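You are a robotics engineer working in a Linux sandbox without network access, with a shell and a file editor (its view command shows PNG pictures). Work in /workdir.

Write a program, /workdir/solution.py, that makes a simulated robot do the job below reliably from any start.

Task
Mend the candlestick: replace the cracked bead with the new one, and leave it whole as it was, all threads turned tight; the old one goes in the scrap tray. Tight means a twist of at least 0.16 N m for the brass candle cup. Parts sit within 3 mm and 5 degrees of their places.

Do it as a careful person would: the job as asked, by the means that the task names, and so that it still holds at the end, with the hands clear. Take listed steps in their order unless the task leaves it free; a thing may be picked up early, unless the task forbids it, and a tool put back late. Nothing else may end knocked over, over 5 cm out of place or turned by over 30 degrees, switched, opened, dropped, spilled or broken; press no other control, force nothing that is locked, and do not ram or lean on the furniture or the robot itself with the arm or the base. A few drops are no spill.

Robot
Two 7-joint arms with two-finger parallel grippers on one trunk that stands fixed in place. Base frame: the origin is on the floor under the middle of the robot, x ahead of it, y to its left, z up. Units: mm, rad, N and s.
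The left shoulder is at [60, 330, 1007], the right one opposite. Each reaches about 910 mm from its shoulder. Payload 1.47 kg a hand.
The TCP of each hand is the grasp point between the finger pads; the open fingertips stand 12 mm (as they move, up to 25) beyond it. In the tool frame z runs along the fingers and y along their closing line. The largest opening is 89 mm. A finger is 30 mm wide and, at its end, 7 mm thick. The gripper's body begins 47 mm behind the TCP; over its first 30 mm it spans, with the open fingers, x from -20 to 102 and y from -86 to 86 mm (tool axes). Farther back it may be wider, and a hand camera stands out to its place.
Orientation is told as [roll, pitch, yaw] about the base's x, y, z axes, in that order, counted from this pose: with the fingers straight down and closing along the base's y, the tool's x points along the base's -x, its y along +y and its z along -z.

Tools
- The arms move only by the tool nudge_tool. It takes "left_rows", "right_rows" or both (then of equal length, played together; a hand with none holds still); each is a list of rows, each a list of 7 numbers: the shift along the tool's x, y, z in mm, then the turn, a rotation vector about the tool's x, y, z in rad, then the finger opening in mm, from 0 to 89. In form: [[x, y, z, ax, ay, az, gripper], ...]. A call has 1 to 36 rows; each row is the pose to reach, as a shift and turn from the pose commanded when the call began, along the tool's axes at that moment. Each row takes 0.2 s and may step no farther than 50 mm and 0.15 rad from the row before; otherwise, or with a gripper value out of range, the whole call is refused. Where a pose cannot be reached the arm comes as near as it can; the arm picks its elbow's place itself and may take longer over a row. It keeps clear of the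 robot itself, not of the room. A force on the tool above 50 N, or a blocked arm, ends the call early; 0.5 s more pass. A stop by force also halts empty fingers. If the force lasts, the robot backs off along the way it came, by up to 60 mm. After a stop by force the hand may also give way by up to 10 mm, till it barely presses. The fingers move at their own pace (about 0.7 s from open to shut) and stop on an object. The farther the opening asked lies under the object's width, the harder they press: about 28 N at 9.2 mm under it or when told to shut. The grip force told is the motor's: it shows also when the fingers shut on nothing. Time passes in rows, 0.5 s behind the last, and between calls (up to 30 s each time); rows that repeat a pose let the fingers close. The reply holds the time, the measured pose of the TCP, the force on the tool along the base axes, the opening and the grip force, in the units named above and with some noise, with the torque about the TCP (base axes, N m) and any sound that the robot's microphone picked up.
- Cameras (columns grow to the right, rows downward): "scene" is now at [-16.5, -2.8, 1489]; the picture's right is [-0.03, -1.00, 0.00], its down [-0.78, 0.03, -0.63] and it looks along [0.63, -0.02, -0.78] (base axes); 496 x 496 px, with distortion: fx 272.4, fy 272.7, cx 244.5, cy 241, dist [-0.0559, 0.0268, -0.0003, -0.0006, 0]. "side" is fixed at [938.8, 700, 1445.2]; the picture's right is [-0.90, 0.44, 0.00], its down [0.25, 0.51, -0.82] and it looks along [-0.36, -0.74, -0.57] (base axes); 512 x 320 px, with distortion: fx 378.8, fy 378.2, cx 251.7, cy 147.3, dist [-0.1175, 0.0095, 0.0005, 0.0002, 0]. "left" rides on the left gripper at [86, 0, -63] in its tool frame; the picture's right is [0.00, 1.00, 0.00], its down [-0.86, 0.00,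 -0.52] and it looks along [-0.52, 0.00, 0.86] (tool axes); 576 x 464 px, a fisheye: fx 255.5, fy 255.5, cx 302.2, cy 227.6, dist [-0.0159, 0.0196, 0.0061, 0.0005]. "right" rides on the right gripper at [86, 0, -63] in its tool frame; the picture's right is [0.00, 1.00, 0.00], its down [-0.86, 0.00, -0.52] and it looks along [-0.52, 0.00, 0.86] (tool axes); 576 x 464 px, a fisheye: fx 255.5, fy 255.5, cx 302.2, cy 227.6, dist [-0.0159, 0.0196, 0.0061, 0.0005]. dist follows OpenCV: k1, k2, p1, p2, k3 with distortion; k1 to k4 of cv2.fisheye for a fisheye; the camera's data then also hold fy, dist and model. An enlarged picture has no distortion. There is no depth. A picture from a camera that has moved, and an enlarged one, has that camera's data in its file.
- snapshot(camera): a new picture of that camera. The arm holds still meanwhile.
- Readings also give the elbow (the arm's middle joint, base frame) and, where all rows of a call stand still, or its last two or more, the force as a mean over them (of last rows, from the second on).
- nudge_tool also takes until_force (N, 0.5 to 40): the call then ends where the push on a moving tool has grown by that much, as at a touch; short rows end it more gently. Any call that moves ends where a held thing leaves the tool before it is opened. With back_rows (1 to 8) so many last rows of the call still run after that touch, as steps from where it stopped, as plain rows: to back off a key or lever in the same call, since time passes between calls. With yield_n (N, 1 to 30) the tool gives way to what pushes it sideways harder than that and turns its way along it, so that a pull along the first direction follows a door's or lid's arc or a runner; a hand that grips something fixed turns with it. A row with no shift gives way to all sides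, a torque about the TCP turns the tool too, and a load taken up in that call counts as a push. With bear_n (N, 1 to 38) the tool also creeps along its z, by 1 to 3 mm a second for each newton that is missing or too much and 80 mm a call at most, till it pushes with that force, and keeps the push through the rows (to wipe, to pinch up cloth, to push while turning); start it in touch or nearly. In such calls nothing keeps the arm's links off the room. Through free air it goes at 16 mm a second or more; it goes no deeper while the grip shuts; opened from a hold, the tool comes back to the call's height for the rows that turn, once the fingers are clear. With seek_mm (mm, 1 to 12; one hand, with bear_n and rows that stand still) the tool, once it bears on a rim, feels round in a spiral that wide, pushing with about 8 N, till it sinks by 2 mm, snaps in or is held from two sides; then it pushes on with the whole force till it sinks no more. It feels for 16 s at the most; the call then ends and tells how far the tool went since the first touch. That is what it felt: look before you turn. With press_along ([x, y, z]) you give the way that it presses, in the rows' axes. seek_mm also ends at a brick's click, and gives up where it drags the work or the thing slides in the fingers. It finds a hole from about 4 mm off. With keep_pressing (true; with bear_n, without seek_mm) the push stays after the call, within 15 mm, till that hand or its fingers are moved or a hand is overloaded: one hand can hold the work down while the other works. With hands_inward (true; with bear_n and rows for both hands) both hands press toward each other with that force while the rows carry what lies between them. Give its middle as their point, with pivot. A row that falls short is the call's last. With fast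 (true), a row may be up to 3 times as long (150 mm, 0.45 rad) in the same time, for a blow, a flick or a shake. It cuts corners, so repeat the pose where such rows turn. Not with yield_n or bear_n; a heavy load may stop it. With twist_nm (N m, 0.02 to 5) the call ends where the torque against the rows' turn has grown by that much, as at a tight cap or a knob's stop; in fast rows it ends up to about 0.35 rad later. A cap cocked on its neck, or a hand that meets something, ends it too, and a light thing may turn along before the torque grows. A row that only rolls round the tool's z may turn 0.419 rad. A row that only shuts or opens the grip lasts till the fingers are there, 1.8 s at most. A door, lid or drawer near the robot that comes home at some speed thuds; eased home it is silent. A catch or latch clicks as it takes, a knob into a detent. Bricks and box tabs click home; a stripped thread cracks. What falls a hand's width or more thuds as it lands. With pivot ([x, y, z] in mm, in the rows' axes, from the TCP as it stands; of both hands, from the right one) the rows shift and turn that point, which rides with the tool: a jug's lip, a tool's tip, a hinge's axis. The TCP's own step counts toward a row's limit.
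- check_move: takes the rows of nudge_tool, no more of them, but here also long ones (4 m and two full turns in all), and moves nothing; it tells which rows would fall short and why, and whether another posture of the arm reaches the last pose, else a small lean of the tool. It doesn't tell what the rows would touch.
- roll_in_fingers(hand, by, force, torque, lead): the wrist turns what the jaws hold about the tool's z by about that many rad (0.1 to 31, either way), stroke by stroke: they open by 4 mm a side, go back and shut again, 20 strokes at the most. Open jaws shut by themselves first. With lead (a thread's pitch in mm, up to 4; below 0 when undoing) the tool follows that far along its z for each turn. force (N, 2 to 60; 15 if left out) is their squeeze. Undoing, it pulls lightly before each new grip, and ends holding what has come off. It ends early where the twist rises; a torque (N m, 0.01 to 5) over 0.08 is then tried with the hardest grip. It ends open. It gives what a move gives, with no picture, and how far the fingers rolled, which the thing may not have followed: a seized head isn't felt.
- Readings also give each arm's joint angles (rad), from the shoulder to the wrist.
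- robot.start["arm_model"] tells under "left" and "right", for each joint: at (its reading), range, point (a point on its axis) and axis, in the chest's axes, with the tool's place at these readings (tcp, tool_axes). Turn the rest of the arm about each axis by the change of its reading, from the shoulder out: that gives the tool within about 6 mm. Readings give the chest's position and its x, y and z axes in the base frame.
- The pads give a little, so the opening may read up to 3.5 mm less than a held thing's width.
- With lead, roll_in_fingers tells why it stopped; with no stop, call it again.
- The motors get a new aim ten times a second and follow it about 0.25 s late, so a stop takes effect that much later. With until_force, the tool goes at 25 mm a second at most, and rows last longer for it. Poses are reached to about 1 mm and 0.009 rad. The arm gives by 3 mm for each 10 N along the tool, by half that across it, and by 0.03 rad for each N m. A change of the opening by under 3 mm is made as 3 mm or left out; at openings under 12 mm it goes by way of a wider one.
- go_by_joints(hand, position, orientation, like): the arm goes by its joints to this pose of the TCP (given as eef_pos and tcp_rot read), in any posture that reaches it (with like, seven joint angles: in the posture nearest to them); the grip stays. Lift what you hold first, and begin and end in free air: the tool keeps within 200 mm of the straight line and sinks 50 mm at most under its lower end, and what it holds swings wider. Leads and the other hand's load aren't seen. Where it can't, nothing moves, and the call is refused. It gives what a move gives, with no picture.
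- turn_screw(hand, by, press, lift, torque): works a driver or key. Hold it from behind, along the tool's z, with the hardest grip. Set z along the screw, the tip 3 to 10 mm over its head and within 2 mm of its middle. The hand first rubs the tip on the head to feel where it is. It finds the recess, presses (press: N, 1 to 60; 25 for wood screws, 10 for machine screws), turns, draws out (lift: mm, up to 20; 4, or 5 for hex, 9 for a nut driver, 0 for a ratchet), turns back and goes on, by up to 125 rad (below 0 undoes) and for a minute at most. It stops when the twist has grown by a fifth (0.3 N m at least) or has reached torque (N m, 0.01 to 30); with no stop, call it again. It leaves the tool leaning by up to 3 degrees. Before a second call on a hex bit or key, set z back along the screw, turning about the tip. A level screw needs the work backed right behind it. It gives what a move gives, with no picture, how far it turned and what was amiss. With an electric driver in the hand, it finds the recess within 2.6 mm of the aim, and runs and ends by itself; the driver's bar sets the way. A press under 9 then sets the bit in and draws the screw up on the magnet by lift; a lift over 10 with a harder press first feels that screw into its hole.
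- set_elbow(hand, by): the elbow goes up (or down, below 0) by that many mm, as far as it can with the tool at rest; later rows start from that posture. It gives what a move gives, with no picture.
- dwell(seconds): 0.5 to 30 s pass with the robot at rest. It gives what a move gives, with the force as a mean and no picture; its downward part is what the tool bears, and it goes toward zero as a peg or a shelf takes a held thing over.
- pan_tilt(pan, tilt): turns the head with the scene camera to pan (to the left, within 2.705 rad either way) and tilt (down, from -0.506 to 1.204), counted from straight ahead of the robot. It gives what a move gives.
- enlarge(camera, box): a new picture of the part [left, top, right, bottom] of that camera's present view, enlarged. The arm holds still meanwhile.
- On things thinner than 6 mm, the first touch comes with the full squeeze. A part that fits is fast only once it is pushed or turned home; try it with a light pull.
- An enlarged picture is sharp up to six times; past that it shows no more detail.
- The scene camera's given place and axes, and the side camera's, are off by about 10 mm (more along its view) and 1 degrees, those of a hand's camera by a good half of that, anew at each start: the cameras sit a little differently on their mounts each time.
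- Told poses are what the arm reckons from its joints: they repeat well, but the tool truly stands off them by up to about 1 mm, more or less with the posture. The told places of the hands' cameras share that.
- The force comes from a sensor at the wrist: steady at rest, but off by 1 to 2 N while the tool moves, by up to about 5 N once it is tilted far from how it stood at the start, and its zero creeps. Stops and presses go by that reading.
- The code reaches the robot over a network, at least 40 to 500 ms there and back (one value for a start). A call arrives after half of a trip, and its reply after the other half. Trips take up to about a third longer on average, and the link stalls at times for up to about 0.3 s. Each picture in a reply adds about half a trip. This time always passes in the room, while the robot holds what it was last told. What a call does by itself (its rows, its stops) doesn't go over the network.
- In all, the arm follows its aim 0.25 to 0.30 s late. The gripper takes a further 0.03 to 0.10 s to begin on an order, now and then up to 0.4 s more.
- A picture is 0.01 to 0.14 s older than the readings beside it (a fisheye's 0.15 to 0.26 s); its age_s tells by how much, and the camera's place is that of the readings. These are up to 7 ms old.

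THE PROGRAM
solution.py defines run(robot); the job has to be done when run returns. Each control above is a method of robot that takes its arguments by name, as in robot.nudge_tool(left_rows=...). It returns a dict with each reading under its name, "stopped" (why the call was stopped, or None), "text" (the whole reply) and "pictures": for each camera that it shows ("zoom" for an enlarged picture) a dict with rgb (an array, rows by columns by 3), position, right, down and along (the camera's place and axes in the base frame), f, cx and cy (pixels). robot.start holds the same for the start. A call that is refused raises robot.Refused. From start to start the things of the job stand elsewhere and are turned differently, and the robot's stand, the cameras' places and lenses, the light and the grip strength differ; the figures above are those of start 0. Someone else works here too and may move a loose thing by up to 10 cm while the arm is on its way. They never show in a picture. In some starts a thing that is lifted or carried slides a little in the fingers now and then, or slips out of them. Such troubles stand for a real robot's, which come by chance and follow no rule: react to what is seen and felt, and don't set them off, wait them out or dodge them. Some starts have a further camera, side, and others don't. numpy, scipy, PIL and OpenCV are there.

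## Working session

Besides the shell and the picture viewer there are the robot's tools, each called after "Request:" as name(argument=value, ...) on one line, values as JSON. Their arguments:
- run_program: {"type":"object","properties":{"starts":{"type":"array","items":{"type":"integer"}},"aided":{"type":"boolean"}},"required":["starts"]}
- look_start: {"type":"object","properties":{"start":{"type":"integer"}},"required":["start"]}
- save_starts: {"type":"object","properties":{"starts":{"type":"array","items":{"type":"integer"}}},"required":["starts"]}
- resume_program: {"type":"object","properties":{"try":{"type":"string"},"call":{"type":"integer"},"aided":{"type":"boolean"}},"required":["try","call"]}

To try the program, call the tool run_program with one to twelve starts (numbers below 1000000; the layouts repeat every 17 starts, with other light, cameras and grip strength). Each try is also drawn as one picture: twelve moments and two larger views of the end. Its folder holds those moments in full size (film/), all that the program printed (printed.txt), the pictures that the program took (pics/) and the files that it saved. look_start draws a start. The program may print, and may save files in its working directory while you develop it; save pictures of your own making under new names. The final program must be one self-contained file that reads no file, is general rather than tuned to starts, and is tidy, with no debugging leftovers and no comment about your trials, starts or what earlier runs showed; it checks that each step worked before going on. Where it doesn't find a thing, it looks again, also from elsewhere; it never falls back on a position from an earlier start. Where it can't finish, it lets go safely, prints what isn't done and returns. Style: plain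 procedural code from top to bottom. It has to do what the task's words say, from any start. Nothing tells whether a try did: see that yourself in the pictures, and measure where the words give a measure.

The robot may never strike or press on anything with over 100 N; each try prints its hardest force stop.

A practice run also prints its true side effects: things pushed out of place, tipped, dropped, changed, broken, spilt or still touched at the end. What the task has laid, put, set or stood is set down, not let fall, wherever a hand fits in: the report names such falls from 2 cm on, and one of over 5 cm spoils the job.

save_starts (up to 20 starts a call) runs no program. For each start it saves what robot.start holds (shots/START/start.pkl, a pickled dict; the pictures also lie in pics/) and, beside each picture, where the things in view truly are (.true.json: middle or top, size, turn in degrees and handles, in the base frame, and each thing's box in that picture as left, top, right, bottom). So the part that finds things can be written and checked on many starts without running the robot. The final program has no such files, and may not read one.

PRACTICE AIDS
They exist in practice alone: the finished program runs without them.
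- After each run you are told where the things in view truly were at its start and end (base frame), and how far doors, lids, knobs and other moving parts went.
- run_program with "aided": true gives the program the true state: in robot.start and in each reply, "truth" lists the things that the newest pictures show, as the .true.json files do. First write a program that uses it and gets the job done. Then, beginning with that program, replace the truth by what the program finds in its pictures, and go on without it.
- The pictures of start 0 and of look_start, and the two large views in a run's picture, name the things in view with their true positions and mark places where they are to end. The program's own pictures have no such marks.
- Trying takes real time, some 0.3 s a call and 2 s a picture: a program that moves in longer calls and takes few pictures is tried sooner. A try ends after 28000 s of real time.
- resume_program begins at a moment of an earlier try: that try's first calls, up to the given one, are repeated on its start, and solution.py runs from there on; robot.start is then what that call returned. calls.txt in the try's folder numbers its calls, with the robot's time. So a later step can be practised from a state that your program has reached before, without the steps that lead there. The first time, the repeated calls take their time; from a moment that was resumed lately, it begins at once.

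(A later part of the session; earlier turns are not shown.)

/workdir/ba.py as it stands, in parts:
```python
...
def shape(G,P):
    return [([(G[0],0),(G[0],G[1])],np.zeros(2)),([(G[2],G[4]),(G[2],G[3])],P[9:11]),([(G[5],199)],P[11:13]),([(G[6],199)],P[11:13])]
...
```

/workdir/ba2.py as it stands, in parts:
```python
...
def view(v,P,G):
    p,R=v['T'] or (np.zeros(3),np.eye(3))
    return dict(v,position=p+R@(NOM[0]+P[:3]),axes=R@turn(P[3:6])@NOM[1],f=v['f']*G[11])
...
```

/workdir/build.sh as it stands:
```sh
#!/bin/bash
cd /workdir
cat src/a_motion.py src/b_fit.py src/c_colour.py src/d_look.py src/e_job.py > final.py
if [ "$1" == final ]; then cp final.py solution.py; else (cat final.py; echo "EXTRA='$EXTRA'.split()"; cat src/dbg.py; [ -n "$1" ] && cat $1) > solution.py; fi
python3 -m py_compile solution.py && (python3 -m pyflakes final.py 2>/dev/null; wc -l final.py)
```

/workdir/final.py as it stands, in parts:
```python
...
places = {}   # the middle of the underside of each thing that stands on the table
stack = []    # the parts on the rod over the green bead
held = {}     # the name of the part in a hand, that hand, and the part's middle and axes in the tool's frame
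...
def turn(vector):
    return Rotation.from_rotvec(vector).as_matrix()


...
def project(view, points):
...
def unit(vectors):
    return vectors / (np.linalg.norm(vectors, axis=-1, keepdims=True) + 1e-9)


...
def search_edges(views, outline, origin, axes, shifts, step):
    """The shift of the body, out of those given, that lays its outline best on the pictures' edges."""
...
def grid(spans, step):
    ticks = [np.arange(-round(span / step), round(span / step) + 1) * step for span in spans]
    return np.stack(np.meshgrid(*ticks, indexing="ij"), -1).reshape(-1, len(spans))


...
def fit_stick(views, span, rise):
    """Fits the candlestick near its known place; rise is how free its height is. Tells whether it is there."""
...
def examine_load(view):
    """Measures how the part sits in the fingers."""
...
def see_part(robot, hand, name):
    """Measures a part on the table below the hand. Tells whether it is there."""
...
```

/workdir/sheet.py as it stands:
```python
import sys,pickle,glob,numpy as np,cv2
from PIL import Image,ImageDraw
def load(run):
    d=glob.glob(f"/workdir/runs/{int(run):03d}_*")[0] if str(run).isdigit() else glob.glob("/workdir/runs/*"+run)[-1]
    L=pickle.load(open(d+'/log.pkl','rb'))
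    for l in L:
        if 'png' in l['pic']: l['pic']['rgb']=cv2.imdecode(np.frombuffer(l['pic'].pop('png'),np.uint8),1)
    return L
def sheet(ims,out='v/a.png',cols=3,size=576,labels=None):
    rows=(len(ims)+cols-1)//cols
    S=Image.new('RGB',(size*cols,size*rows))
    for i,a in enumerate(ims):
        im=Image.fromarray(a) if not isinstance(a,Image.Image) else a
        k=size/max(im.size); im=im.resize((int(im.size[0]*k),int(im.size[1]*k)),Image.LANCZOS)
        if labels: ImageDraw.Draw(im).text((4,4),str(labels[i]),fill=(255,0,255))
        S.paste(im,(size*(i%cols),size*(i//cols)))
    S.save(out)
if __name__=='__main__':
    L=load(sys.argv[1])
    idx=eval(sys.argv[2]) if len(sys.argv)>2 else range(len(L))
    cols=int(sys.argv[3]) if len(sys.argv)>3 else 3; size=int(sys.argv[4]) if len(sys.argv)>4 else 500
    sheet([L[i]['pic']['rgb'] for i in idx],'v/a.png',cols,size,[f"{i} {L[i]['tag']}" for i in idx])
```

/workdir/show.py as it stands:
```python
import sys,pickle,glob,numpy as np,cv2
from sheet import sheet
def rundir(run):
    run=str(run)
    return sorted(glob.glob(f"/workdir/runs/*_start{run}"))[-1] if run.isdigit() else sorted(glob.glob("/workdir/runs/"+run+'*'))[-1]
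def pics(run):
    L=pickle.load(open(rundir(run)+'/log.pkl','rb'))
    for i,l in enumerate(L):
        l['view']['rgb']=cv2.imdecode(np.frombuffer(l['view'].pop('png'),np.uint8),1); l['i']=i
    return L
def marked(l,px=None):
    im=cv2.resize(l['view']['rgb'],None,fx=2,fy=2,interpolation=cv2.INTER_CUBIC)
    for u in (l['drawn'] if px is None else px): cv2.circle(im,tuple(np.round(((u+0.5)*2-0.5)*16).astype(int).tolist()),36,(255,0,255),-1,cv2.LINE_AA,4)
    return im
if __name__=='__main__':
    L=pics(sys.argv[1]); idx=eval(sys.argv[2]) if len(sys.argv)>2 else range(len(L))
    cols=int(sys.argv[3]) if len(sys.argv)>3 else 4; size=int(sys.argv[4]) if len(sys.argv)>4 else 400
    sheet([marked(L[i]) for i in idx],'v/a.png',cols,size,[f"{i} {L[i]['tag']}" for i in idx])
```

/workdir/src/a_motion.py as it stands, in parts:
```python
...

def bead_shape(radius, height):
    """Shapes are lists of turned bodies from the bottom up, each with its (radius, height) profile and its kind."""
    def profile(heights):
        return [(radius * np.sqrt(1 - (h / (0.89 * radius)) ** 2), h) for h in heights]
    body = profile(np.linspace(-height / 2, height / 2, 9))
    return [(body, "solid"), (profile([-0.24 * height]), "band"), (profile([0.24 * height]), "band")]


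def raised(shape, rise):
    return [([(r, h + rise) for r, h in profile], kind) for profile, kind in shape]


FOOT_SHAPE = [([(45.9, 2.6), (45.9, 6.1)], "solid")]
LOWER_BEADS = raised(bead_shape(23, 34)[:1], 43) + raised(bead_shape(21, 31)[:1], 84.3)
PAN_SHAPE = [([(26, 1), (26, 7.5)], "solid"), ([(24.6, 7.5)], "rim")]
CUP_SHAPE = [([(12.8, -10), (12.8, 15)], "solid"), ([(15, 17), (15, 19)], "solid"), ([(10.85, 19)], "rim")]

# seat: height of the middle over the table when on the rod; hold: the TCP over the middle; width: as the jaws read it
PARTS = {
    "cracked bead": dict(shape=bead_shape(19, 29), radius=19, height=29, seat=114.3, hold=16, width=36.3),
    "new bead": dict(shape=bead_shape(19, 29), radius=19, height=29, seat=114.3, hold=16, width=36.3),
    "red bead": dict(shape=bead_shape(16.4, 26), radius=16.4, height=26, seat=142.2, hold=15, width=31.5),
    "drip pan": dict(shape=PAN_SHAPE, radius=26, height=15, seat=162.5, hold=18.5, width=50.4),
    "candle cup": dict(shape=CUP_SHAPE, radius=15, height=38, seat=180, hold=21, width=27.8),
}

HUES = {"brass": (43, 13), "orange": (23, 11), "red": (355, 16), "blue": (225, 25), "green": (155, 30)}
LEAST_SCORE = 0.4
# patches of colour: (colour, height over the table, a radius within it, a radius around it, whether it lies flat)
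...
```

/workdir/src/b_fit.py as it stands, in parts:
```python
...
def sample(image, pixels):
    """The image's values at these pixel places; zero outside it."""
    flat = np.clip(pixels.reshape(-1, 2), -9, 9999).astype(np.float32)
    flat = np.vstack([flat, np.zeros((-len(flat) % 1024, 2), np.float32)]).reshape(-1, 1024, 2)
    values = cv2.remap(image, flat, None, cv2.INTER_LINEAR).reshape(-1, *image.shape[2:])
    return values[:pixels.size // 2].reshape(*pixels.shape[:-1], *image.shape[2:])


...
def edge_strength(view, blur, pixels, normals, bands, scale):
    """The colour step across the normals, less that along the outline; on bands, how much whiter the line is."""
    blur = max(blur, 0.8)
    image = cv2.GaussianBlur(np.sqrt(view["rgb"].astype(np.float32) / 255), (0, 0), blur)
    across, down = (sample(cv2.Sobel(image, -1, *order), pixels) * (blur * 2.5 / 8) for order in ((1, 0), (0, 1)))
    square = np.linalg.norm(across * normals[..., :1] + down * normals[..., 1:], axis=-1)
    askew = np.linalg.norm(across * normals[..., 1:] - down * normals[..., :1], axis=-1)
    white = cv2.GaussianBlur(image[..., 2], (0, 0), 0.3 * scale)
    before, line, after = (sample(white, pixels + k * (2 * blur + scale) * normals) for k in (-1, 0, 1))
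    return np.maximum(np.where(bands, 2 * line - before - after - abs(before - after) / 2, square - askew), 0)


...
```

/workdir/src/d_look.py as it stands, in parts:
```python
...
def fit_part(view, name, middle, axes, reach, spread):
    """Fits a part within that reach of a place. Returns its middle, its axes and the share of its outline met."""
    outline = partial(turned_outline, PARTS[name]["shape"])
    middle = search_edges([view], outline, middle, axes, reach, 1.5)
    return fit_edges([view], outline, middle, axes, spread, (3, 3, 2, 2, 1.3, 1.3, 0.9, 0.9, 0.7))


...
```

View /workdir/runs/022_start5/film.png

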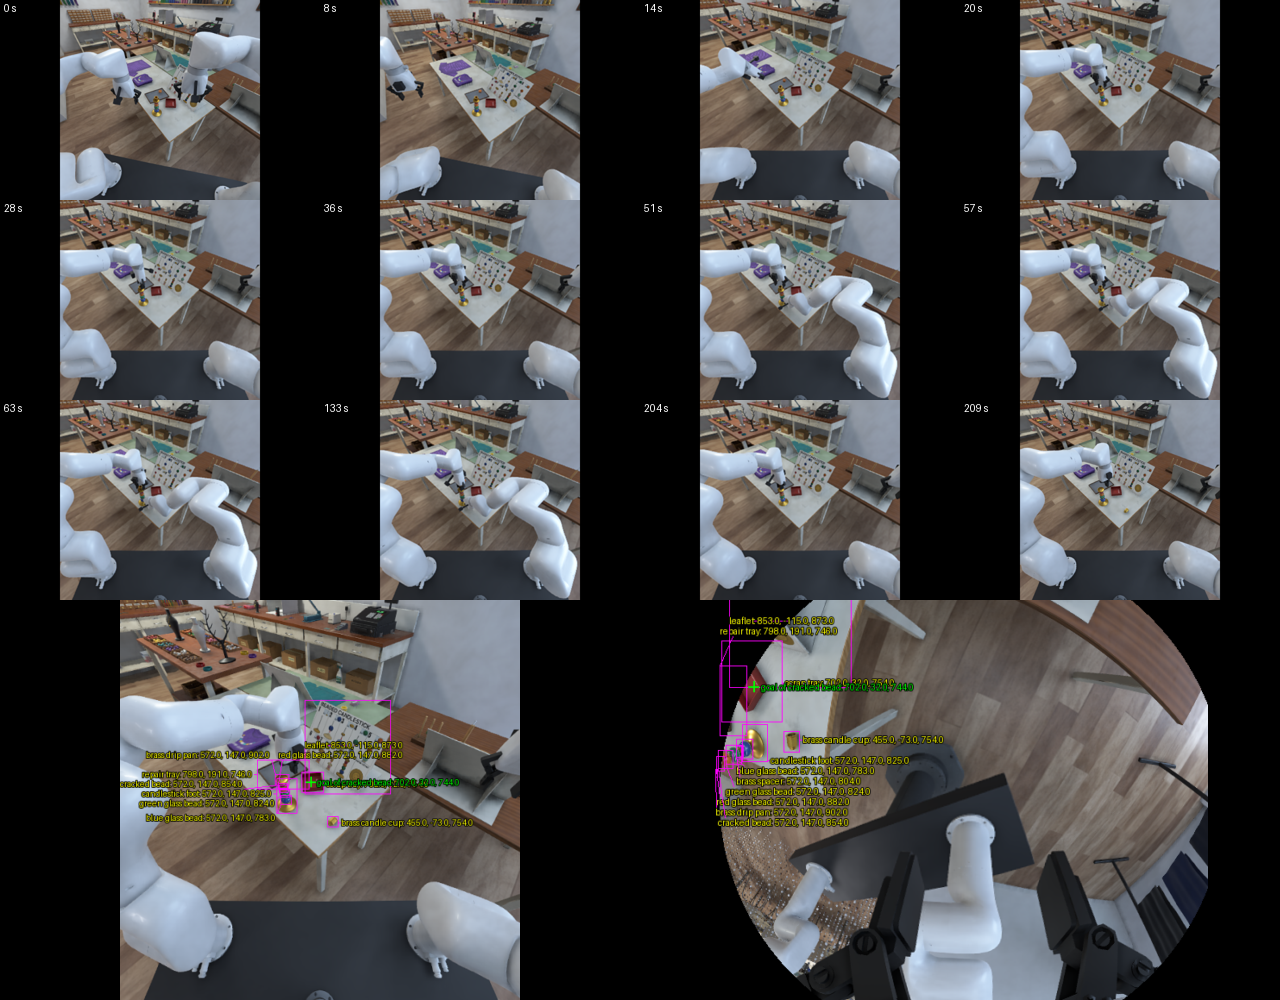

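```bash
cd /workdir; cp -r src src_old; python3 - <<'E'
import re
p='src/a_motion.py'; s=open(p).read()
a=s.index('def bead_shape'); b=s.index('HUES = ')
s=s[:a]+'''def bead_shape(radius, height):
    """Shapes are lists of turned bodies from the bottom up, each with its (radius, height) profile and its kind."""
    def profile(heights):
        return [(radius * np.sqrt(1 - (h / (0.95 * radius)) ** 2), h) for h in heights]
    body = profile(np.linspace(-height / 2, height / 2, 9))
    return [(body, "solid"), (profile([-0.26 * height]), "band"), (profile([0.26 * height]), "band")]


def raised(shape, rise):
    return [([(r, h + rise) for r, h in profile], kind) for profile, kind in shape]


FOOT_SHAPE = [([(45.9, 2.6), (45.9, 6.1)], "solid")]
LOWER_BEADS = raised(bead_shape(22.8, 34)[:1], 43) + raised(bead_shape(20.8, 31)[:1], 84.3)
PAN_SHAPE = [([(26.05, -0.5), (26.05, 7.5)], "solid"), ([(3.65, -1.5)], "rim")]
CUP_SHAPE = [([(7.5, -19), (7.5, -12)], "solid"), ([(13.9, -8.8), (13.9, 15)], "solid"), ([(15.2, 19)], "solid"),
             ([(10.87, 19)], "rim")]

# seat: height of the middle over the table when on the rod; hold: the TCP over the middle; width: as the jaws read it
PARTS = {
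    "cracked bead": dict(shape=bead_shape(18.8, 29), radius=19, height=29, seat=114.3, hold=14, width=36.3),
    "new bead": dict(shape=bead_shape(18.8, 29), radius=19, height=29, seat=114.3, hold=14, width=36.3),
    "red bead": dict(shape=bead_shape(16.25, 26), radius=16.3, height=26, seat=142.2, hold=15, width=31.5),
    "drip pan": dict(shape=PAN_SHAPE, radius=26, height=15, seat=162.5, hold=17.5, width=50.4),
    "candle cup": dict(shape=CUP_SHAPE, radius=14.5, height=38, seat=180, hold=19, width=27.8),
}

'''+s[b:]
open(p,'w').write(s)
E
./build.sh; python3 - <<'E'
import sys; sys.path.insert(0,'/workdir')
from show import *
for run in ['021_start0','022_start4','022_start8','022_start2']:
    print(run,[(l['i'],l['tag'].split()[-1].split('>')[-1][:9],l['state']['held'].get('name','')[:3]) for l in pics(run)])
E
grep -n "fit " runs/022_start2/log.txt | head -20
```

```text
1140 final.py
021_start0 [(0, 'survey', ''), (1, 'survey', ''), (2, 'calibrate', ''), (3, 'locate', ''), (4, 'locate', ''), (5, 'survey', ''), (6, 'survey', ''), (7, 'survey', ''), (8, 'see_stick', ''), (9, 'see_stick', ''), (10, 'lay_down', 'can'), (11, 'see_part', ''), (12, 'see_stick', ''), (13, 'lay_down', 'dri'), (14, 'see_part', ''), (15, 'see_stick', ''), (16, 'lay_down', 'red'), (17, 'see_part', ''), (18, 'calibrate', ''), (19, 'locate', ''), (20, 'see_stick', ''), (21, 'scrap', 'cra'), (22, 'scrap', ''), (23, 'locate', ''), (24, 'see_part', ''), (25, 'pick_up', 'new'), (26, 'see_stick', 'new'), (27, 'see_stick', ''), (28, 'see_part', ''), (29, 'pick_up', 'red'), (30, 'see_stick', 'red'), (31, 'see_stick', ''), (32, 'see_part', ''), (33, 'pick_up', 'dri'), (34, 'see_stick', 'dri'), (35, 'see_stick', ''), (36, 'see_part', ''), (37, 'pick_up', 'can'), (38, 'see_stick', 'can'), (39, 'see_stick',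 ''), (40, 'see_stick', ''), (41, 'see_stick', '')]
022_start4 [(0, 'survey', ''), (1, 'survey', ''), (2, 'calibrate', ''), (3, 'locate', ''), (4, 'locate', ''), (5, 'survey', ''), (6, 'survey', ''), (7, 'survey', ''), (8, 'see_stick', ''), (9, 'see_stick', ''), (10, 'lay_down', 'can'), (11, 'see_part', ''), (12, 'see_stick', ''), (13, 'lay_down', 'dri'), (14, 'see_part', ''), (15, 'see_stick', ''), (16, 'lay_down', 'red'), (17, 'see_part', ''), (18, 'locate', ''), (19, 'see_stick', ''), (20, 'scrap', 'cra'), (21, 'scrap', ''), (22, 'locate', ''), (23, 'see_part', ''), (24, 'pick_up', 'new'), (25, 'lay_down', 'new'), (26, 'see_part', ''), (27, 'see_part', ''), (28, 'pick_up', 'new'), (29, 'see_stick', 'new'), (30, 'see_stick', ''), (31, 'see_part', ''), (32, 'pick_up', 'red'), (33, 'see_stick', 'red'), (34, 'see_stick', ''), (35, 'see_part', ''), (36, 'pick_up', 'dri'), (37, 'see_stick', 'dri'), (38, 'see_stick', ''), (39, 'see_part', ''), (40, 'pick_up', 'can'), (41, 'see_stick', 'can'), (42, 'see_stick', ''), (43, 'see_stick', ''), (44, 'see_stick', ''), (45, 'see_stick', '')]
022_start8 [(0, 'survey', ''), (1, 'survey', ''), (2, 'calibrate', ''), (3, 'locate', ''), (4, 'survey', ''), (5, 'survey', ''), (6, 'survey', ''), (7, 'see_stick', ''), (8, 'see_stick', ''), (9, 'lay_down', 'can'), (10, 'see_part', ''), (11, 'see_stick', ''), (12, 'lay_down', 'dri'), (13, 'see_part', ''), (14, 'see_stick', ''), (15, 'lay_down', 'red'), (16, 'see_part', ''), (17, 'locate', ''), (18, 'see_stick', ''), (19, 'scrap', 'cra'), (20, 'scrap', ''), (21, 'locate', ''), (22, 'see_part', ''), (23, 'locate', ''), (24, 'locate', ''), (25, 'see_part', ''), (26, 'pick_up', 'new'), (27, 'lay_down', 'new'), (28, 'lay_down', 'new'), (29, 'lay_down', 'new'), (30, 'lay_down', 'new'), (31, 'lay_down',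 'new')]
022_start2 [(0, 'survey', ''), (1, 'survey', ''), (2, 'calibrate', ''), (3, 'locate', ''), (4, 'survey', ''), (5, 'survey', ''), (6, 'survey', '')]
15:     fit fit_mount [2] [-6.38 -6.57  8.99] [-0.   -0.15] 0.87
25:     fit fit_stick [4, 5, 6] [467.67 -28.34 740.22] [-0.02  0.01] 0.38
26:     fit fit_stick [4, 5, 6] [467.52 -28.67 740.37] [0.02 0.07] 0.29
```

```bash
cd /workdir; python3 show.py 021_start0 "[2,3,5,11,14,17,24,26,30,34,38,41]" 4 400
```

```text
(no output)
```

View /workdir/v/a.png

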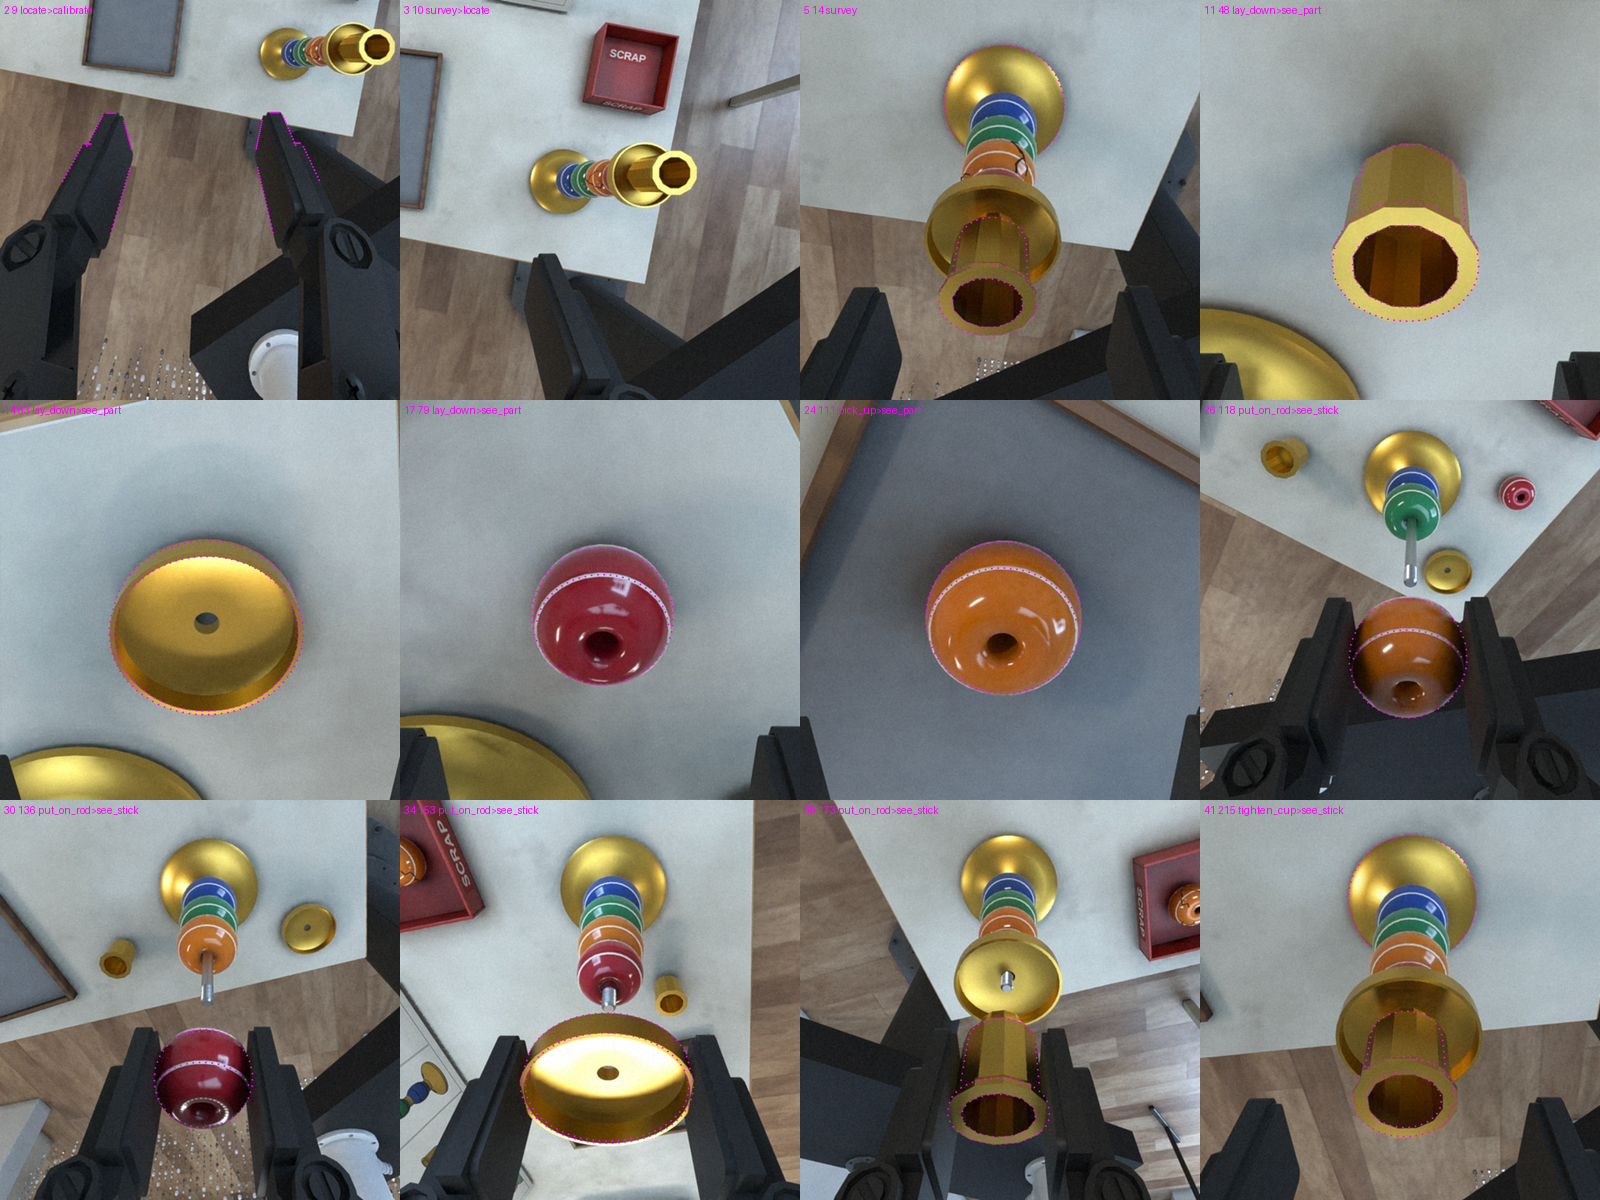

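```bash
cd /workdir; cat > t7.py <<'E'
import sys
from show import *
exec(open('final.py').read())
np.set_printoptions(suppress=True,linewidth=200,precision=2)
rng=np.random.default_rng(0)
import copy
def restore(l):
    S=copy.deepcopy(l['state'])
    for k in('now','world','places','held','cameras'): globals()[k].clear(); globals()[k].update(S[k])
    stack[:]=S['stack']
_fe=fit_edges; METS=[]
def fit_edges(*a,**k):
    r=_fe(*a,**k); METS.append(r[2]); return r
mode=sys.argv[1]
for run in sys.argv[2:]:
    for l in pics(run):
        v=l['view']; restore(l); R=[]
        if mode=='hand' and held and 'put_on_rod' in l['tag']:
            n=held['name']; hold={'new bead':16,'red bead':15,'drip pan':18.5,'candle cup':21}[n]
            for k in range(5):
                restore(l); held['middle']=np.array([0,0,hold])+rng.uniform(-3,3,3)*[1,0,1]; held['axes']=turn(rng.normal(0,.03,3)*[0,1,0])@np.diag([1.,-1,-1]); examine_load(v)
                R.append([*(held['middle']-[0,0,hold]),*np.degrees(held['axes'][:2,2]),METS[-1]])
        if mode=='table' and 'see_part' in l['tag']:
            n=min((n for n in places if n in PARTS),key=lambda n:np.linalg.norm(project(v,places[n])-np.array(v['rgb'].shape[1::-1])/2))
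            for k in range(4):
                restore(l); g=places[n].copy(); places[n]=g+rng.uniform(-8,8,3)*[1,1,0]; shoot=lambda *a:v; ok=see_part(None,'',n)
                R.append([*(places[n]-g),ok,METS[-1] if METS else 0])
        if mode=='stick' and 'see_stick' in l['tag'] and l['i']%2==0:
            n=str(len(stack))
            for k in range(3):
                restore(l); g=places['candlestick'].copy(); places['candlestick']=g+rng.uniform(-6,6,3)*[1,1,0]; ok=fit_stick([v],9,0)
                R.append([*(places['candlestick']-g)[:2],ok,*METS[-2:]])
        if R: R=np.array(R,float); print(run[-2:],l['i'],n,np.median(R,0),'range',np.ptp(R,axis=0))
E
export OMP_NUM_THREADS=1; python3 t7.py hand 021_start0 022_start1 022_start4 > o1.txt & python3 t7.py table 021_start0 022_start4 022_start8 022_start9 >o2.txt; wait; cat o1.txt o2.txt
```

```text
t0 26 new bead [-2.42  0.12 -0.42  5.84  0.39  0.98] range [0.31 0.01 0.17 0.3  0.03 0.  ]
t0 30 red bead [0.2  0.01 0.76 0.68 0.09 0.97] range [1.69 0.16 0.89 1.85 0.24 0.04]
t0 34 drip pan [-2.28 -0.06  2.42  0.21  0.    0.99] range [0.7  0.02 0.59 0.66 0.03 0.  ]
t0 38 candle cup [-2.26 -0.15  2.43  0.22  0.17  0.87] range [0.82 0.16 0.42 0.55 0.31 0.  ]
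t1 30 new bead [ 0.4  -0.44  0.29 -1.3   1.12  0.88] range [0.77 0.11 0.5  0.61 0.24 0.04]
t1 34 red bead [ 0.76 -0.01 -0.14  1.22  0.63  0.99] range [0.69 0.07 0.37 0.76 0.19 0.01]
t1 38 drip pan [-2.66  0.    2.87  0.14  0.16  1.  ] range [2.02 0.03 1.7  1.74 0.21 0.01]
t1 39 drip pan [-3.47 -0.04  3.74  0.05 -0.3   0.97] range [2.67 0.03 2.25 2.22 0.51 0.03]
t1 43 candle cup [-1.55  0.11  1.47  0.17 -0.08  0.83] range [2.43 0.19 3.49 4.41 0.59 0.12]
t4 29 new bead [ 1.15  0.02 -0.15 -1.    0.31  0.99] range [0.66 0.18 0.84 0.9  0.5  0.01]
t4 33 red bead [ 0.56  0.12  0.6   0.93 -0.5   1.  ] range [1.71 0.14 1.04 1.93 0.26 0.01]
t4 37 drip pan [-3.31  0.26  3.77  1.06 -0.16  0.99] range [0.95 0.12 0.82 0.86 0.18 0.02]
t4 41 candle cup [-0.44 -0.13  0.87  0.32  0.04  0.95] range [1.62 0.26 0.94 1.1  0.46 0.01]
t0 11 candle cup [ 0.28 -1.61 -0.03  1.    0.99] range [0.   0.05 0.05 0.   0.  ]
t0 14 drip pan [ 1.38  0.43 -2.37  1.    0.99] range [1.16 0.61 2.11 0.   0.01]
t0 17 red bead [0.42 0.56 0.31 1.   1.  ] range [0.03 0.15 0.24 0.   0.  ]
t0 24 new bead [ 0.12 -0.13  6.11  1.    1.  ] range [0.02 0.01 0.05 0.   0.  ]
t0 28 red bead [-0.03  0.36 -0.68  1.    1.  ] range [0.02 0.04 0.06 0.   0.  ]
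t0 32 drip pan [ 1.84  0.98 -4.06  1.    1.  ] range [0.14 0.06 0.22 0.   0.02]
t0 36 candle cup [-0.1  -1.13 -0.77  1.    0.96] range [0.07 0.03 0.1  0.   0.  ]
t4 11 candle cup [ 0.15 -1.28  0.1   1.    1.  ] range [0. 0. 0. 0. 0.]
t4 14 drip pan [ 0.72 -3.8  -4.89  1.    0.96] range [0.13 0.11 0.15 0.   0.02]
t4 17 red bead [ 0.98 -0.81  0.28  1.    1.  ] range [0.09 0.1  0.21 0.   0.  ]
t4 23 new bead [-0.89 -1.74  4.42  1.    1.  ] range [0.19 0.07 1.66 0.   0.  ]
t4 26 new bead [0.4  1.04 0.98 1.   1.  ] range [0.08 0.04 0.06 0.   0.  ]
t4 27 new bead [-0.03  0.55  0.87  1.    1.  ] range [0.   0.06 0.1  0.   0.  ]
t4 31 red bead [0.26 0.03 0.2  1.   1.  ] range [0.12 0.11 0.24 0.   0.  ]
t4 35 drip pan [ 1.04 -3.49 -6.2   1.    0.95] range [0.04 0.26 0.35 0.   0.03]
t4 39 candle cup [-0.55 -1.46 -1.53  1.    0.98] range [0.   0.01 0.01 0.   0.  ]
t8 10 candle cup [ 0.6  -1.51  0.32  1.    0.99] range [0. 0. 0. 0. 0.]
t8 13 drip pan [ 2.26 -2.6  -4.85  1.    0.96] range [0.09 0.26 0.53 0.   0.02]
t8 16 red bead [ 0.39  0.16 -0.16  1.    1.  ] range [0.08 0.11 0.18 0.   0.  ]
t8 22 new bead [ 1.07 -0.03  0.    0.    1.  ] range [11.45  4.17  0.    0.    0.  ]
t8 25 new bead [-1.11  2.1   0.73  1.    0.71] range [0.   0.   0.03 0.   0.05]
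t9 10 candle cup [ 1.53 -0.78  0.89  1.    0.96] range [0.06 0.07 0.13 0.   0.01]
t9 13 drip pan [ 1.53 -0.59 -0.27  1.    0.99] range [1.35 1.24 3.31 0.   0.02]
t9 16 red bead [-0.46  0.87  1.13  1.    1.  ] range [0.74 0.16 0.99 0.   0.  ]
t9 23 new bead [-0.22 -0.79  0.36  1.    0.69] range [0.33 0.14 2.62 0.   0.03]
t9 24 new bead [ 0.71 -0.76  2.08  1.    0.71] range [0.32 0.42 2.49 0.   0.05]
t9 25 new bead [ 2.68 -1.04  5.06  1.    0.66] range [0.2  0.33 0.32 0.   0.08]
t9 26 new bead [ 1.77 -0.99  3.83  1.    0.71] range [0.24 0.32 2.39 0.   0.07]
t9 27 new bead [ 1.01 -1.11  5.85  1.    0.88] range [1.14 0.73 4.5  0.   0.33]
t9 28 new bead [0.35 0.24 5.12 1.   0.67] range [0.01 0.   0.03 0.   0.01]
```

```bash
cd /workdir; python3 - <<'E'
p='src/a_motion.py'; s=open(p).read()
s=s.replace('''"solid"), ([(3.65, -1.5)], "rim")]''','''"solid"), ([(24.85, 7.5)], "rim"), ([(3.65, -1.5)], "rim")]''')
open(p,'w').write(s)
p='src/d_look.py'; s=open(p).read()
s=s.replace('''    return fit_edges([view], outline, middle, axes, spread, (3, 3, 2, 2, 1.3, 1.3, 0.9, 0.9, 0.7))
''','''    middle, axes, _ = fit_edges([view], outline, middle, axes, spread, (3, 3, 2, 2, 1.3, 1.3))
    middle = search_edges([view], outline, middle, axes, grid((6,), 0.5) * unit(middle - view["position"]), 0.4)
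    return fit_edges([view], outline, middle, axes, spread, (0.8, 0.7, 0.6, 0.6))
''')
open(p,'w').write(s)
E
./build.sh; sed -i 's/R.append(\[\*(places\[n\]-g),ok/R.append([*(places[n]-[g[0],g[1],740]),ok/' t7.py
export OMP_NUM_THREADS=1; python3 t7.py hand 021_start0 022_start1 022_start4 > o1.txt & python3 t7.py table 021_start0 022_start1 022_start4 022_start8 022_start9 >o2.txt; wait; cat o1.txt; grep -v "new\|red" o2.txt
```

```text
1142 final.py
t0 26 new bead [-2.78  0.12 -0.28  6.47  0.4   0.98] range [0.14 0.01 0.06 0.18 0.01 0.  ]
t0 30 red bead [0.51 0.06 0.57 0.52 0.02 0.97] range [0.79 0.04 0.41 0.89 0.15 0.03]
t0 34 drip pan [-1.44  0.01  1.3   0.44 -0.02  0.97] range [0.04 0.   0.05 0.03 0.02 0.01]
t0 38 candle cup [-2.1  -0.13  2.35  0.12  0.15  0.87] range [0.5  0.13 0.26 0.28 0.32 0.  ]
t1 30 new bead [ 0.54 -0.45  0.21 -1.46  1.24  0.87] range [0.44 0.08 0.32 0.26 0.21 0.05]
t1 34 red bead [ 0.9  -0.04 -0.26  1.34  0.83  0.97] range [0.28 0.03 0.14 0.37 0.07 0.  ]
t1 38 drip pan [-1.1  -0.06  1.12 -0.02  0.29  0.95] range [0.02 0.   0.03 0.01 0.01 0.  ]
t1 39 drip pan [-0.9  -0.04  1.14 -1.01 -0.03  0.93] range [0.09 0.01 0.11 0.06 0.06 0.01]
t1 43 candle cup [-1.43  0.11  1.4   0.19 -0.06  0.83] range [2.76 0.2  3.79 4.38 0.61 0.14]
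t4 29 new bead [ 1.16  0.11  0.13 -1.03  0.05  0.97] range [0.59 0.14 0.82 0.58 0.33 0.04]
t4 33 red bead [ 0.27  0.14  0.71  1.42 -0.6   1.  ] range [1.48 0.14 0.89 1.76 0.18 0.01]
t4 37 drip pan [-0.67  0.04  0.81 -0.21 -0.14  0.92] range [0.1  0.02 0.09 0.11 0.05 0.01]
t4 41 candle cup [-0.63 -0.11  1.    0.41  0.02  0.94] range [1.39 0.23 0.79 0.94 0.44 0.01]
t0 11 candle cup [ 0.28 -1.6   0.11  1.    0.99] range [0.   0.02 0.02 0.   0.  ]
t0 14 drip pan [ 0.69  0.18 -0.09  1.    0.96] range [0. 0. 0. 0. 0.]
t0 32 drip pan [0.33 0.3  0.22 1.   0.96] range [0. 0. 0. 0. 0.]
t0 36 candle cup [-0.11 -1.14  0.48  1.    0.96] range [0.01 0.   0.01 0.   0.  ]
t1 11 candle cup [ 2.85 -1.32 -1.2   1.    0.97] range [0. 0. 0. 0. 0.]
t1 14 drip pan [-0.23  0.01 -0.87  1.    0.95] range [0.56 0.37 0.41 0.   0.05]
t1 36 drip pan [-0.59  0.24 -0.94  1.    0.97] range [0. 0. 0. 0. 0.]
t1 41 candle cup [-1.34 -1.   -0.83  1.    0.99] range [0.   0.01 0.01 0.   0.  ]
t4 11 candle cup [ 0.14 -1.28 -0.12  1.    1.  ] range [0.   0.   0.01 0.   0.  ]
t4 14 drip pan [ 0.06 -1.37  0.1   1.    0.95] range [0. 0. 0. 0. 0.]
t4 35 drip pan [ 0.27 -0.8   0.17  1.    0.95] range [0. 0. 0. 0. 0.]
t4 39 candle cup [-0.56 -1.44 -0.3   1.    0.98] range [0.   0.01 0.01 0.   0.  ]
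t8 10 candle cup [ 0.61 -1.53 -0.98  1.    0.99] range [0.   0.   0.01 0.   0.  ]
t8 13 drip pan [ 0.65 -1.18 -1.19  1.    0.94] range [0. 0. 0. 0. 0.]
t9 10 candle cup [ 1.53 -0.78 -1.09  1.    0.96] range [0.   0.   0.01 0.   0.  ]
t9 13 drip pan [ 1.01 -0.58 -0.95  1.    0.98] range [0. 0. 0. 0. 0.]
```

```bash
cd /workdir; python3 - <<'E'
from show import *
A=pics('022_start8'); B=pics('022_start9'); C=pics('022_start2'); D=pics('022_start1')
L=[A[22],A[25],B[23],B[27],C[2],C[4],C[5],D[43]]
sheet([marked(l) for l in L],'v/a.png',4,380,[f"{l['i']} {l['tag']}" for l in L])
E
```

```text
(no output)
```

View /workdir/v/a.png

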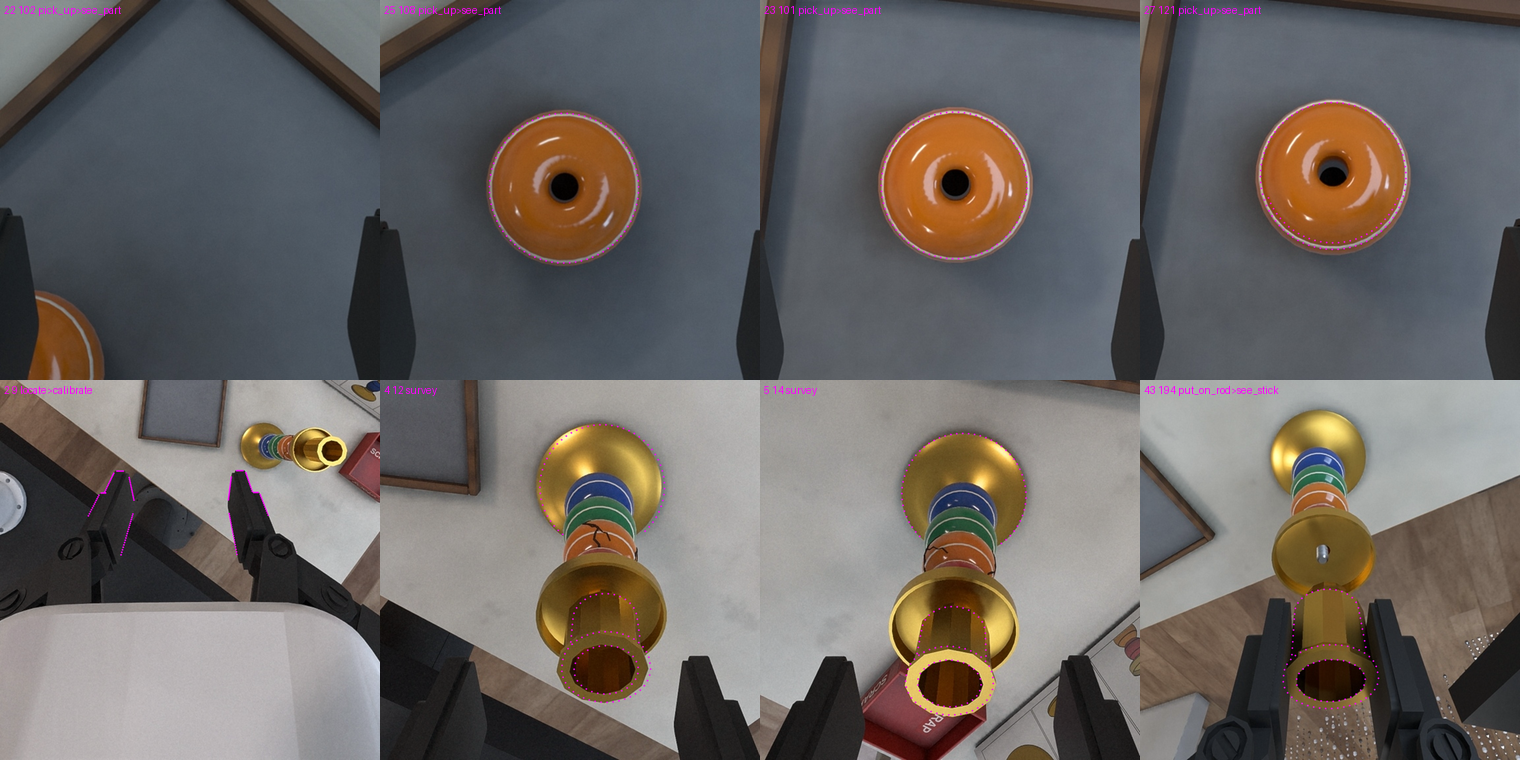

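```bash
cd /workdir; python3 - <<'E'
p='src/b_fit.py'; s=open(p).read()
old=s[s.index('    blur = max(blur, 0.8)\n    image = cv2.Gauss'):s.index('    square = np.linalg.norm(across')]
s=s.replace(old,'''    blur = max(blur, 0.8)
    image = np.sqrt(view["rgb"].astype(np.float32) / 255)
    brush = np.ones([2 * int(np.clip(0.8 * scale, 0, 9) * bands.any()) + 1] * 2)
    plain = cv2.GaussianBlur(cv2.morphologyEx(image, cv2.MORPH_OPEN, brush), (0, 0), blur)
    across, down = (sample(cv2.Sobel(plain, -1, *order), pixels) * (blur * 2.5 / 8) for order in ((1, 0), (0, 1)))
''')
s=s.replace("white = cv2.GaussianBlur(image[..., 2], (0, 0), 0.3 * scale)","white = cv2.GaussianBlur(image[..., 2], (0, 0), np.hypot(blur, 0.3 * scale))")
open(p,'w').write(s)
E
./build.sh
export OMP_NUM_THREADS=1; python3 t7.py hand 021_start0 022_start1 022_start4 > o1.txt & python3 t7.py table 021_start0 022_start1 022_start4 022_start8 022_start9 >o2.txt; wait; grep "new\|red" o1.txt o2.txt -h; grep -n -A12 "> locate \['new" runs/022_start8/log.txt | cut -c1-200 | grep "blob\|pic\|plan"
```

```text
1144 final.py
t0 26 new bead [-2.92  0.09 -0.23  6.38  0.47  0.9 ] range [1.17 0.16 1.45 1.32 0.67 0.2 ]
t0 30 red bead [0.1  0.02 0.84 0.76 0.07 0.86] range [1.48 0.06 0.8  1.38 0.06 0.07]
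t1 30 new bead [ 0.48 -0.46  0.36 -1.61  1.25  0.79] range [0.21 0.04 0.14 0.16 0.11 0.04]
t1 34 red bead [ 0.75 -0.04 -0.18  1.47  0.87  0.86] range [0.27 0.02 0.14 0.3  0.02 0.02]
t4 29 new bead [ 1.01  0.05  0.25 -1.16  0.3   0.85] range [0.32 0.29 0.89 1.34 0.74 0.04]
t4 33 red bead [ 1.45  0.02  0.09 -0.16 -0.45  0.87] range [0.35 0.09 0.32 0.28 0.29 0.03]
t0 17 red bead [ 0.05  2.33 -1.7   1.    0.93] range [0.27 1.23 1.45 0.   0.08]
t0 24 new bead [ 0.07 -0.15  5.95  1.    0.99] range [0.01 0.01 0.04 0.   0.  ]
t0 28 red bead [0.03 0.26 0.29 1.   0.87] range [1.75 3.2  4.21 0.   0.03]
t1 17 red bead [ 0.41 -1.8   0.86  1.    0.9 ] range [0.   0.02 0.02 0.   0.01]
t1 24 new bead [-0.59 -0.51  5.48  1.    1.  ] range [0.   0.   0.02 0.   0.  ]
t1 27 new bead [ 0.75 -0.06 -0.84  1.    0.97] range [1.18 1.21 3.8  0.   0.08]
t1 28 new bead [ 0.47  0.06 -0.91  1.    0.94] range [0.   0.   0.01 0.   0.  ]
t1 32 red bead [ 0.78 -0.92  0.43  1.    0.91] range [0.01 0.02 0.02 0.   0.  ]
t4 17 red bead [ 1.33 -1.13 -0.54  1.    0.87] range [1.53 1.48 2.49 0.   0.02]
t4 23 new bead [-0.67 -1.66  5.99  1.    1.  ] range [0.   0.   0.01 0.   0.  ]
t4 26 new bead [0.49 0.96 0.07 1.   0.95] range [0.   0.01 0.02 0.   0.  ]
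t4 27 new bead [-0.01  0.61  0.78  1.    0.96] range [0. 0. 0. 0. 0.]
t4 31 red bead [ 0.93 -0.63 -0.83  1.    0.89] range [0.1  0.13 0.19 0.   0.01]
t8 16 red bead [ 0.74 -0.39 -2.35  1.    0.8 ] range [1.82 2.53 4.17 0.   0.05]
t8 22 new bead [ 2.2  -1.57 -1.24  0.    0.85] range [11.45 10.14  0.    0.    0.  ]
t8 25 new bead [-0.91  2.03  6.88  1.    1.  ] range [0. 0. 0. 0. 0.]
t9 16 red bead [0.99 0.34 0.93 1.   0.91] range [0.01 0.01 0.02 0.   0.  ]
t9 23 new bead [ 0.1  -0.94  4.57  1.    0.94] range [0.67 0.03 5.68 0.   0.14]
t9 24 new bead [ 0.98 -0.92  4.18  1.    0.94] range [0.7  0.44 5.55 0.   0.14]
t9 25 new bead [ 2.59 -0.88  6.67  1.    1.  ] range [0. 0. 0. 0. 0.]
t9 26 new bead [ 1.98 -1.17  2.69  1.    0.92] range [0.44 0.59 5.89 0.   0.16]
t9 27 new bead [ 0.27 -0.83  2.95  1.    0.92] range [0.25 0.33 3.82 0.   0.1 ]
t9 28 new bead [-0.92  0.61  2.78  1.    0.89] range [0.3  0.31 3.99 0.   0.12]
159-   pic 21 #100 right locate
160-     blob 21 orange [([850.0, -12.0, 739.0], 1.0)]
161- > pick_up ['new bead'] #100
162-     plan ('right', array([842.69, -11.87, 769.65,  -0.02,  -0.02,  -0.87]))
164-   pic 22 #102 right pick_up>see_part
165-     blob 22 orange [([874.0, 11.0, 739.0], 0.11)]
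168-   pic 23 #104 right pick_up>locate
169-     blob 23 orange [([803.0, 31.0, 739.0], 0.99)]
171-   pic 24 #106 right pick_up>locate
172-     blob 24 orange [([803.0, 29.0, 739.0], 0.99)]
173-     plan ('right', array([800.39,  27.96, 770.91,   0.25,   0.15,  -0.61]))
175-   pic 25 #108 right pick_up>see_part
176-     blob 25 orange [([802.0, 31.0, 739.0], 1.0)]
```

```bash
cd /workdir; cp src_old/b_fit.py src/b_fit.py; sed -i 's/grid((6,), 0.5) \* unit/grid((12,), 0.5) * unit/' src/d_look.py; ./build.sh
export OMP_NUM_THREADS=1; python3 t7.py hand 021_start0 022_start1 022_start4 > o1.txt & python3 t7.py table 021_start0 022_start1 022_start4 022_start8 022_start9 >o2.txt; wait; grep "new\|red" o2.txt -h; grep "cup\|new" o1.txt
```

```text
1142 final.py
t0 17 red bead [0.43 0.57 0.48 1.   1.  ] range [0.01 0.03 0.03 0.   0.  ]
t0 24 new bead [ 0.18 -0.15  6.35  1.    1.  ] range [0.   0.   0.01 0.   0.  ]
t0 28 red bead [0.04 0.25 0.38 1.   1.  ] range [0.04 0.04 0.1  0.   0.  ]
t1 17 red bead [ 0.04 -1.06  0.01  1.    1.  ] range [0.81 1.61 2.04 0.   0.  ]
t1 24 new bead [-0.68 -0.5   4.74  1.    1.  ] range [0.14 0.02 1.34 0.   0.  ]
t1 27 new bead [ 0.15  0.56 -2.2   1.    1.  ] range [0.01 0.02 0.08 0.   0.  ]
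t1 28 new bead [ 0.52  0.17 -0.65  1.    0.99] range [0.   0.01 0.02 0.   0.  ]
t1 32 red bead [ 0.74 -0.94  0.51  1.    1.  ] range [0.   0.05 0.05 0.   0.  ]
t4 17 red bead [ 0.92 -0.75  0.22  1.    1.  ] range [0.01 0.01 0.03 0.   0.  ]
t4 23 new bead [-0.84 -1.74  4.36  1.    1.  ] range [0.17 0.11 1.59 0.   0.01]
t4 26 new bead [0.4  1.12 1.02 1.   1.  ] range [0.12 0.12 0.27 0.   0.  ]
t4 27 new bead [-0.02  0.65  0.88  1.    1.  ] range [0.   0.01 0.03 0.   0.  ]
t4 31 red bead [0.24 0.05 0.42 1.   1.  ] range [0.01 0.01 0.02 0.   0.  ]
t8 16 red bead [ 0.41  0.14 -1.42  1.    0.99] range [0.01 0.01 0.02 0.   0.  ]
t8 22 new bead [ 2.2  -1.57 -1.24  0.    0.99] range [11.45 10.14  0.    0.    0.  ]
t8 25 new bead [-0.91  2.03  6.71  1.    1.  ] range [0.   0.01 0.01 0.   0.  ]
t9 16 red bead [1.02 0.3  1.1  1.   1.  ] range [1.67 0.57 2.16 0.   0.  ]
t9 23 new bead [-0.11 -0.94  5.73  1.    1.  ] range [0.32 0.3  2.53 0.   0.  ]
t9 24 new bead [ 0.71 -0.88  6.77  1.    1.  ] range [0.01 0.02 0.1  0.   0.  ]
t9 25 new bead [ 2.61 -0.87  6.53  1.    1.  ] range [0.03 0.   0.03 0.   0.  ]
t9 26 new bead [ 1.78 -0.89  5.47  1.    1.  ] range [0.02 0.01 0.07 0.   0.  ]
t9 27 new bead [ 0.62 -0.82  3.37  1.    0.95] range [1.19 0.72 6.25 0.   0.28]
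t9 28 new bead [-0.76  0.51  5.08  1.    1.  ] range [0.05 0.21 1.91 0.   0.09]
t0 26 new bead [-2.78  0.12 -0.28  6.47  0.4   0.98] range [0.14 0.01 0.06 0.18 0.01 0.  ]
t0 38 candle cup [-2.1  -0.13  2.35  0.12  0.15  0.87] range [0.5  0.13 0.26 0.28 0.32 0.  ]
t1 30 new bead [ 0.54 -0.45  0.21 -1.46  1.24  0.87] range [0.44 0.08 0.32 0.26 0.21 0.05]
t1 43 candle cup [-1.43  0.11  1.4   0.19 -0.06  0.83] range [2.76 0.2  3.79 4.38 0.61 0.14]
t4 29 new bead [ 1.16  0.11  0.13 -1.03  0.05  0.97] range [0.59 0.14 0.82 0.58 0.33 0.04]
t4 41 candle cup [-0.63 -0.11  1.    0.41  0.02  0.94] range [1.39 0.23 0.79 0.94 0.44 0.01]
```

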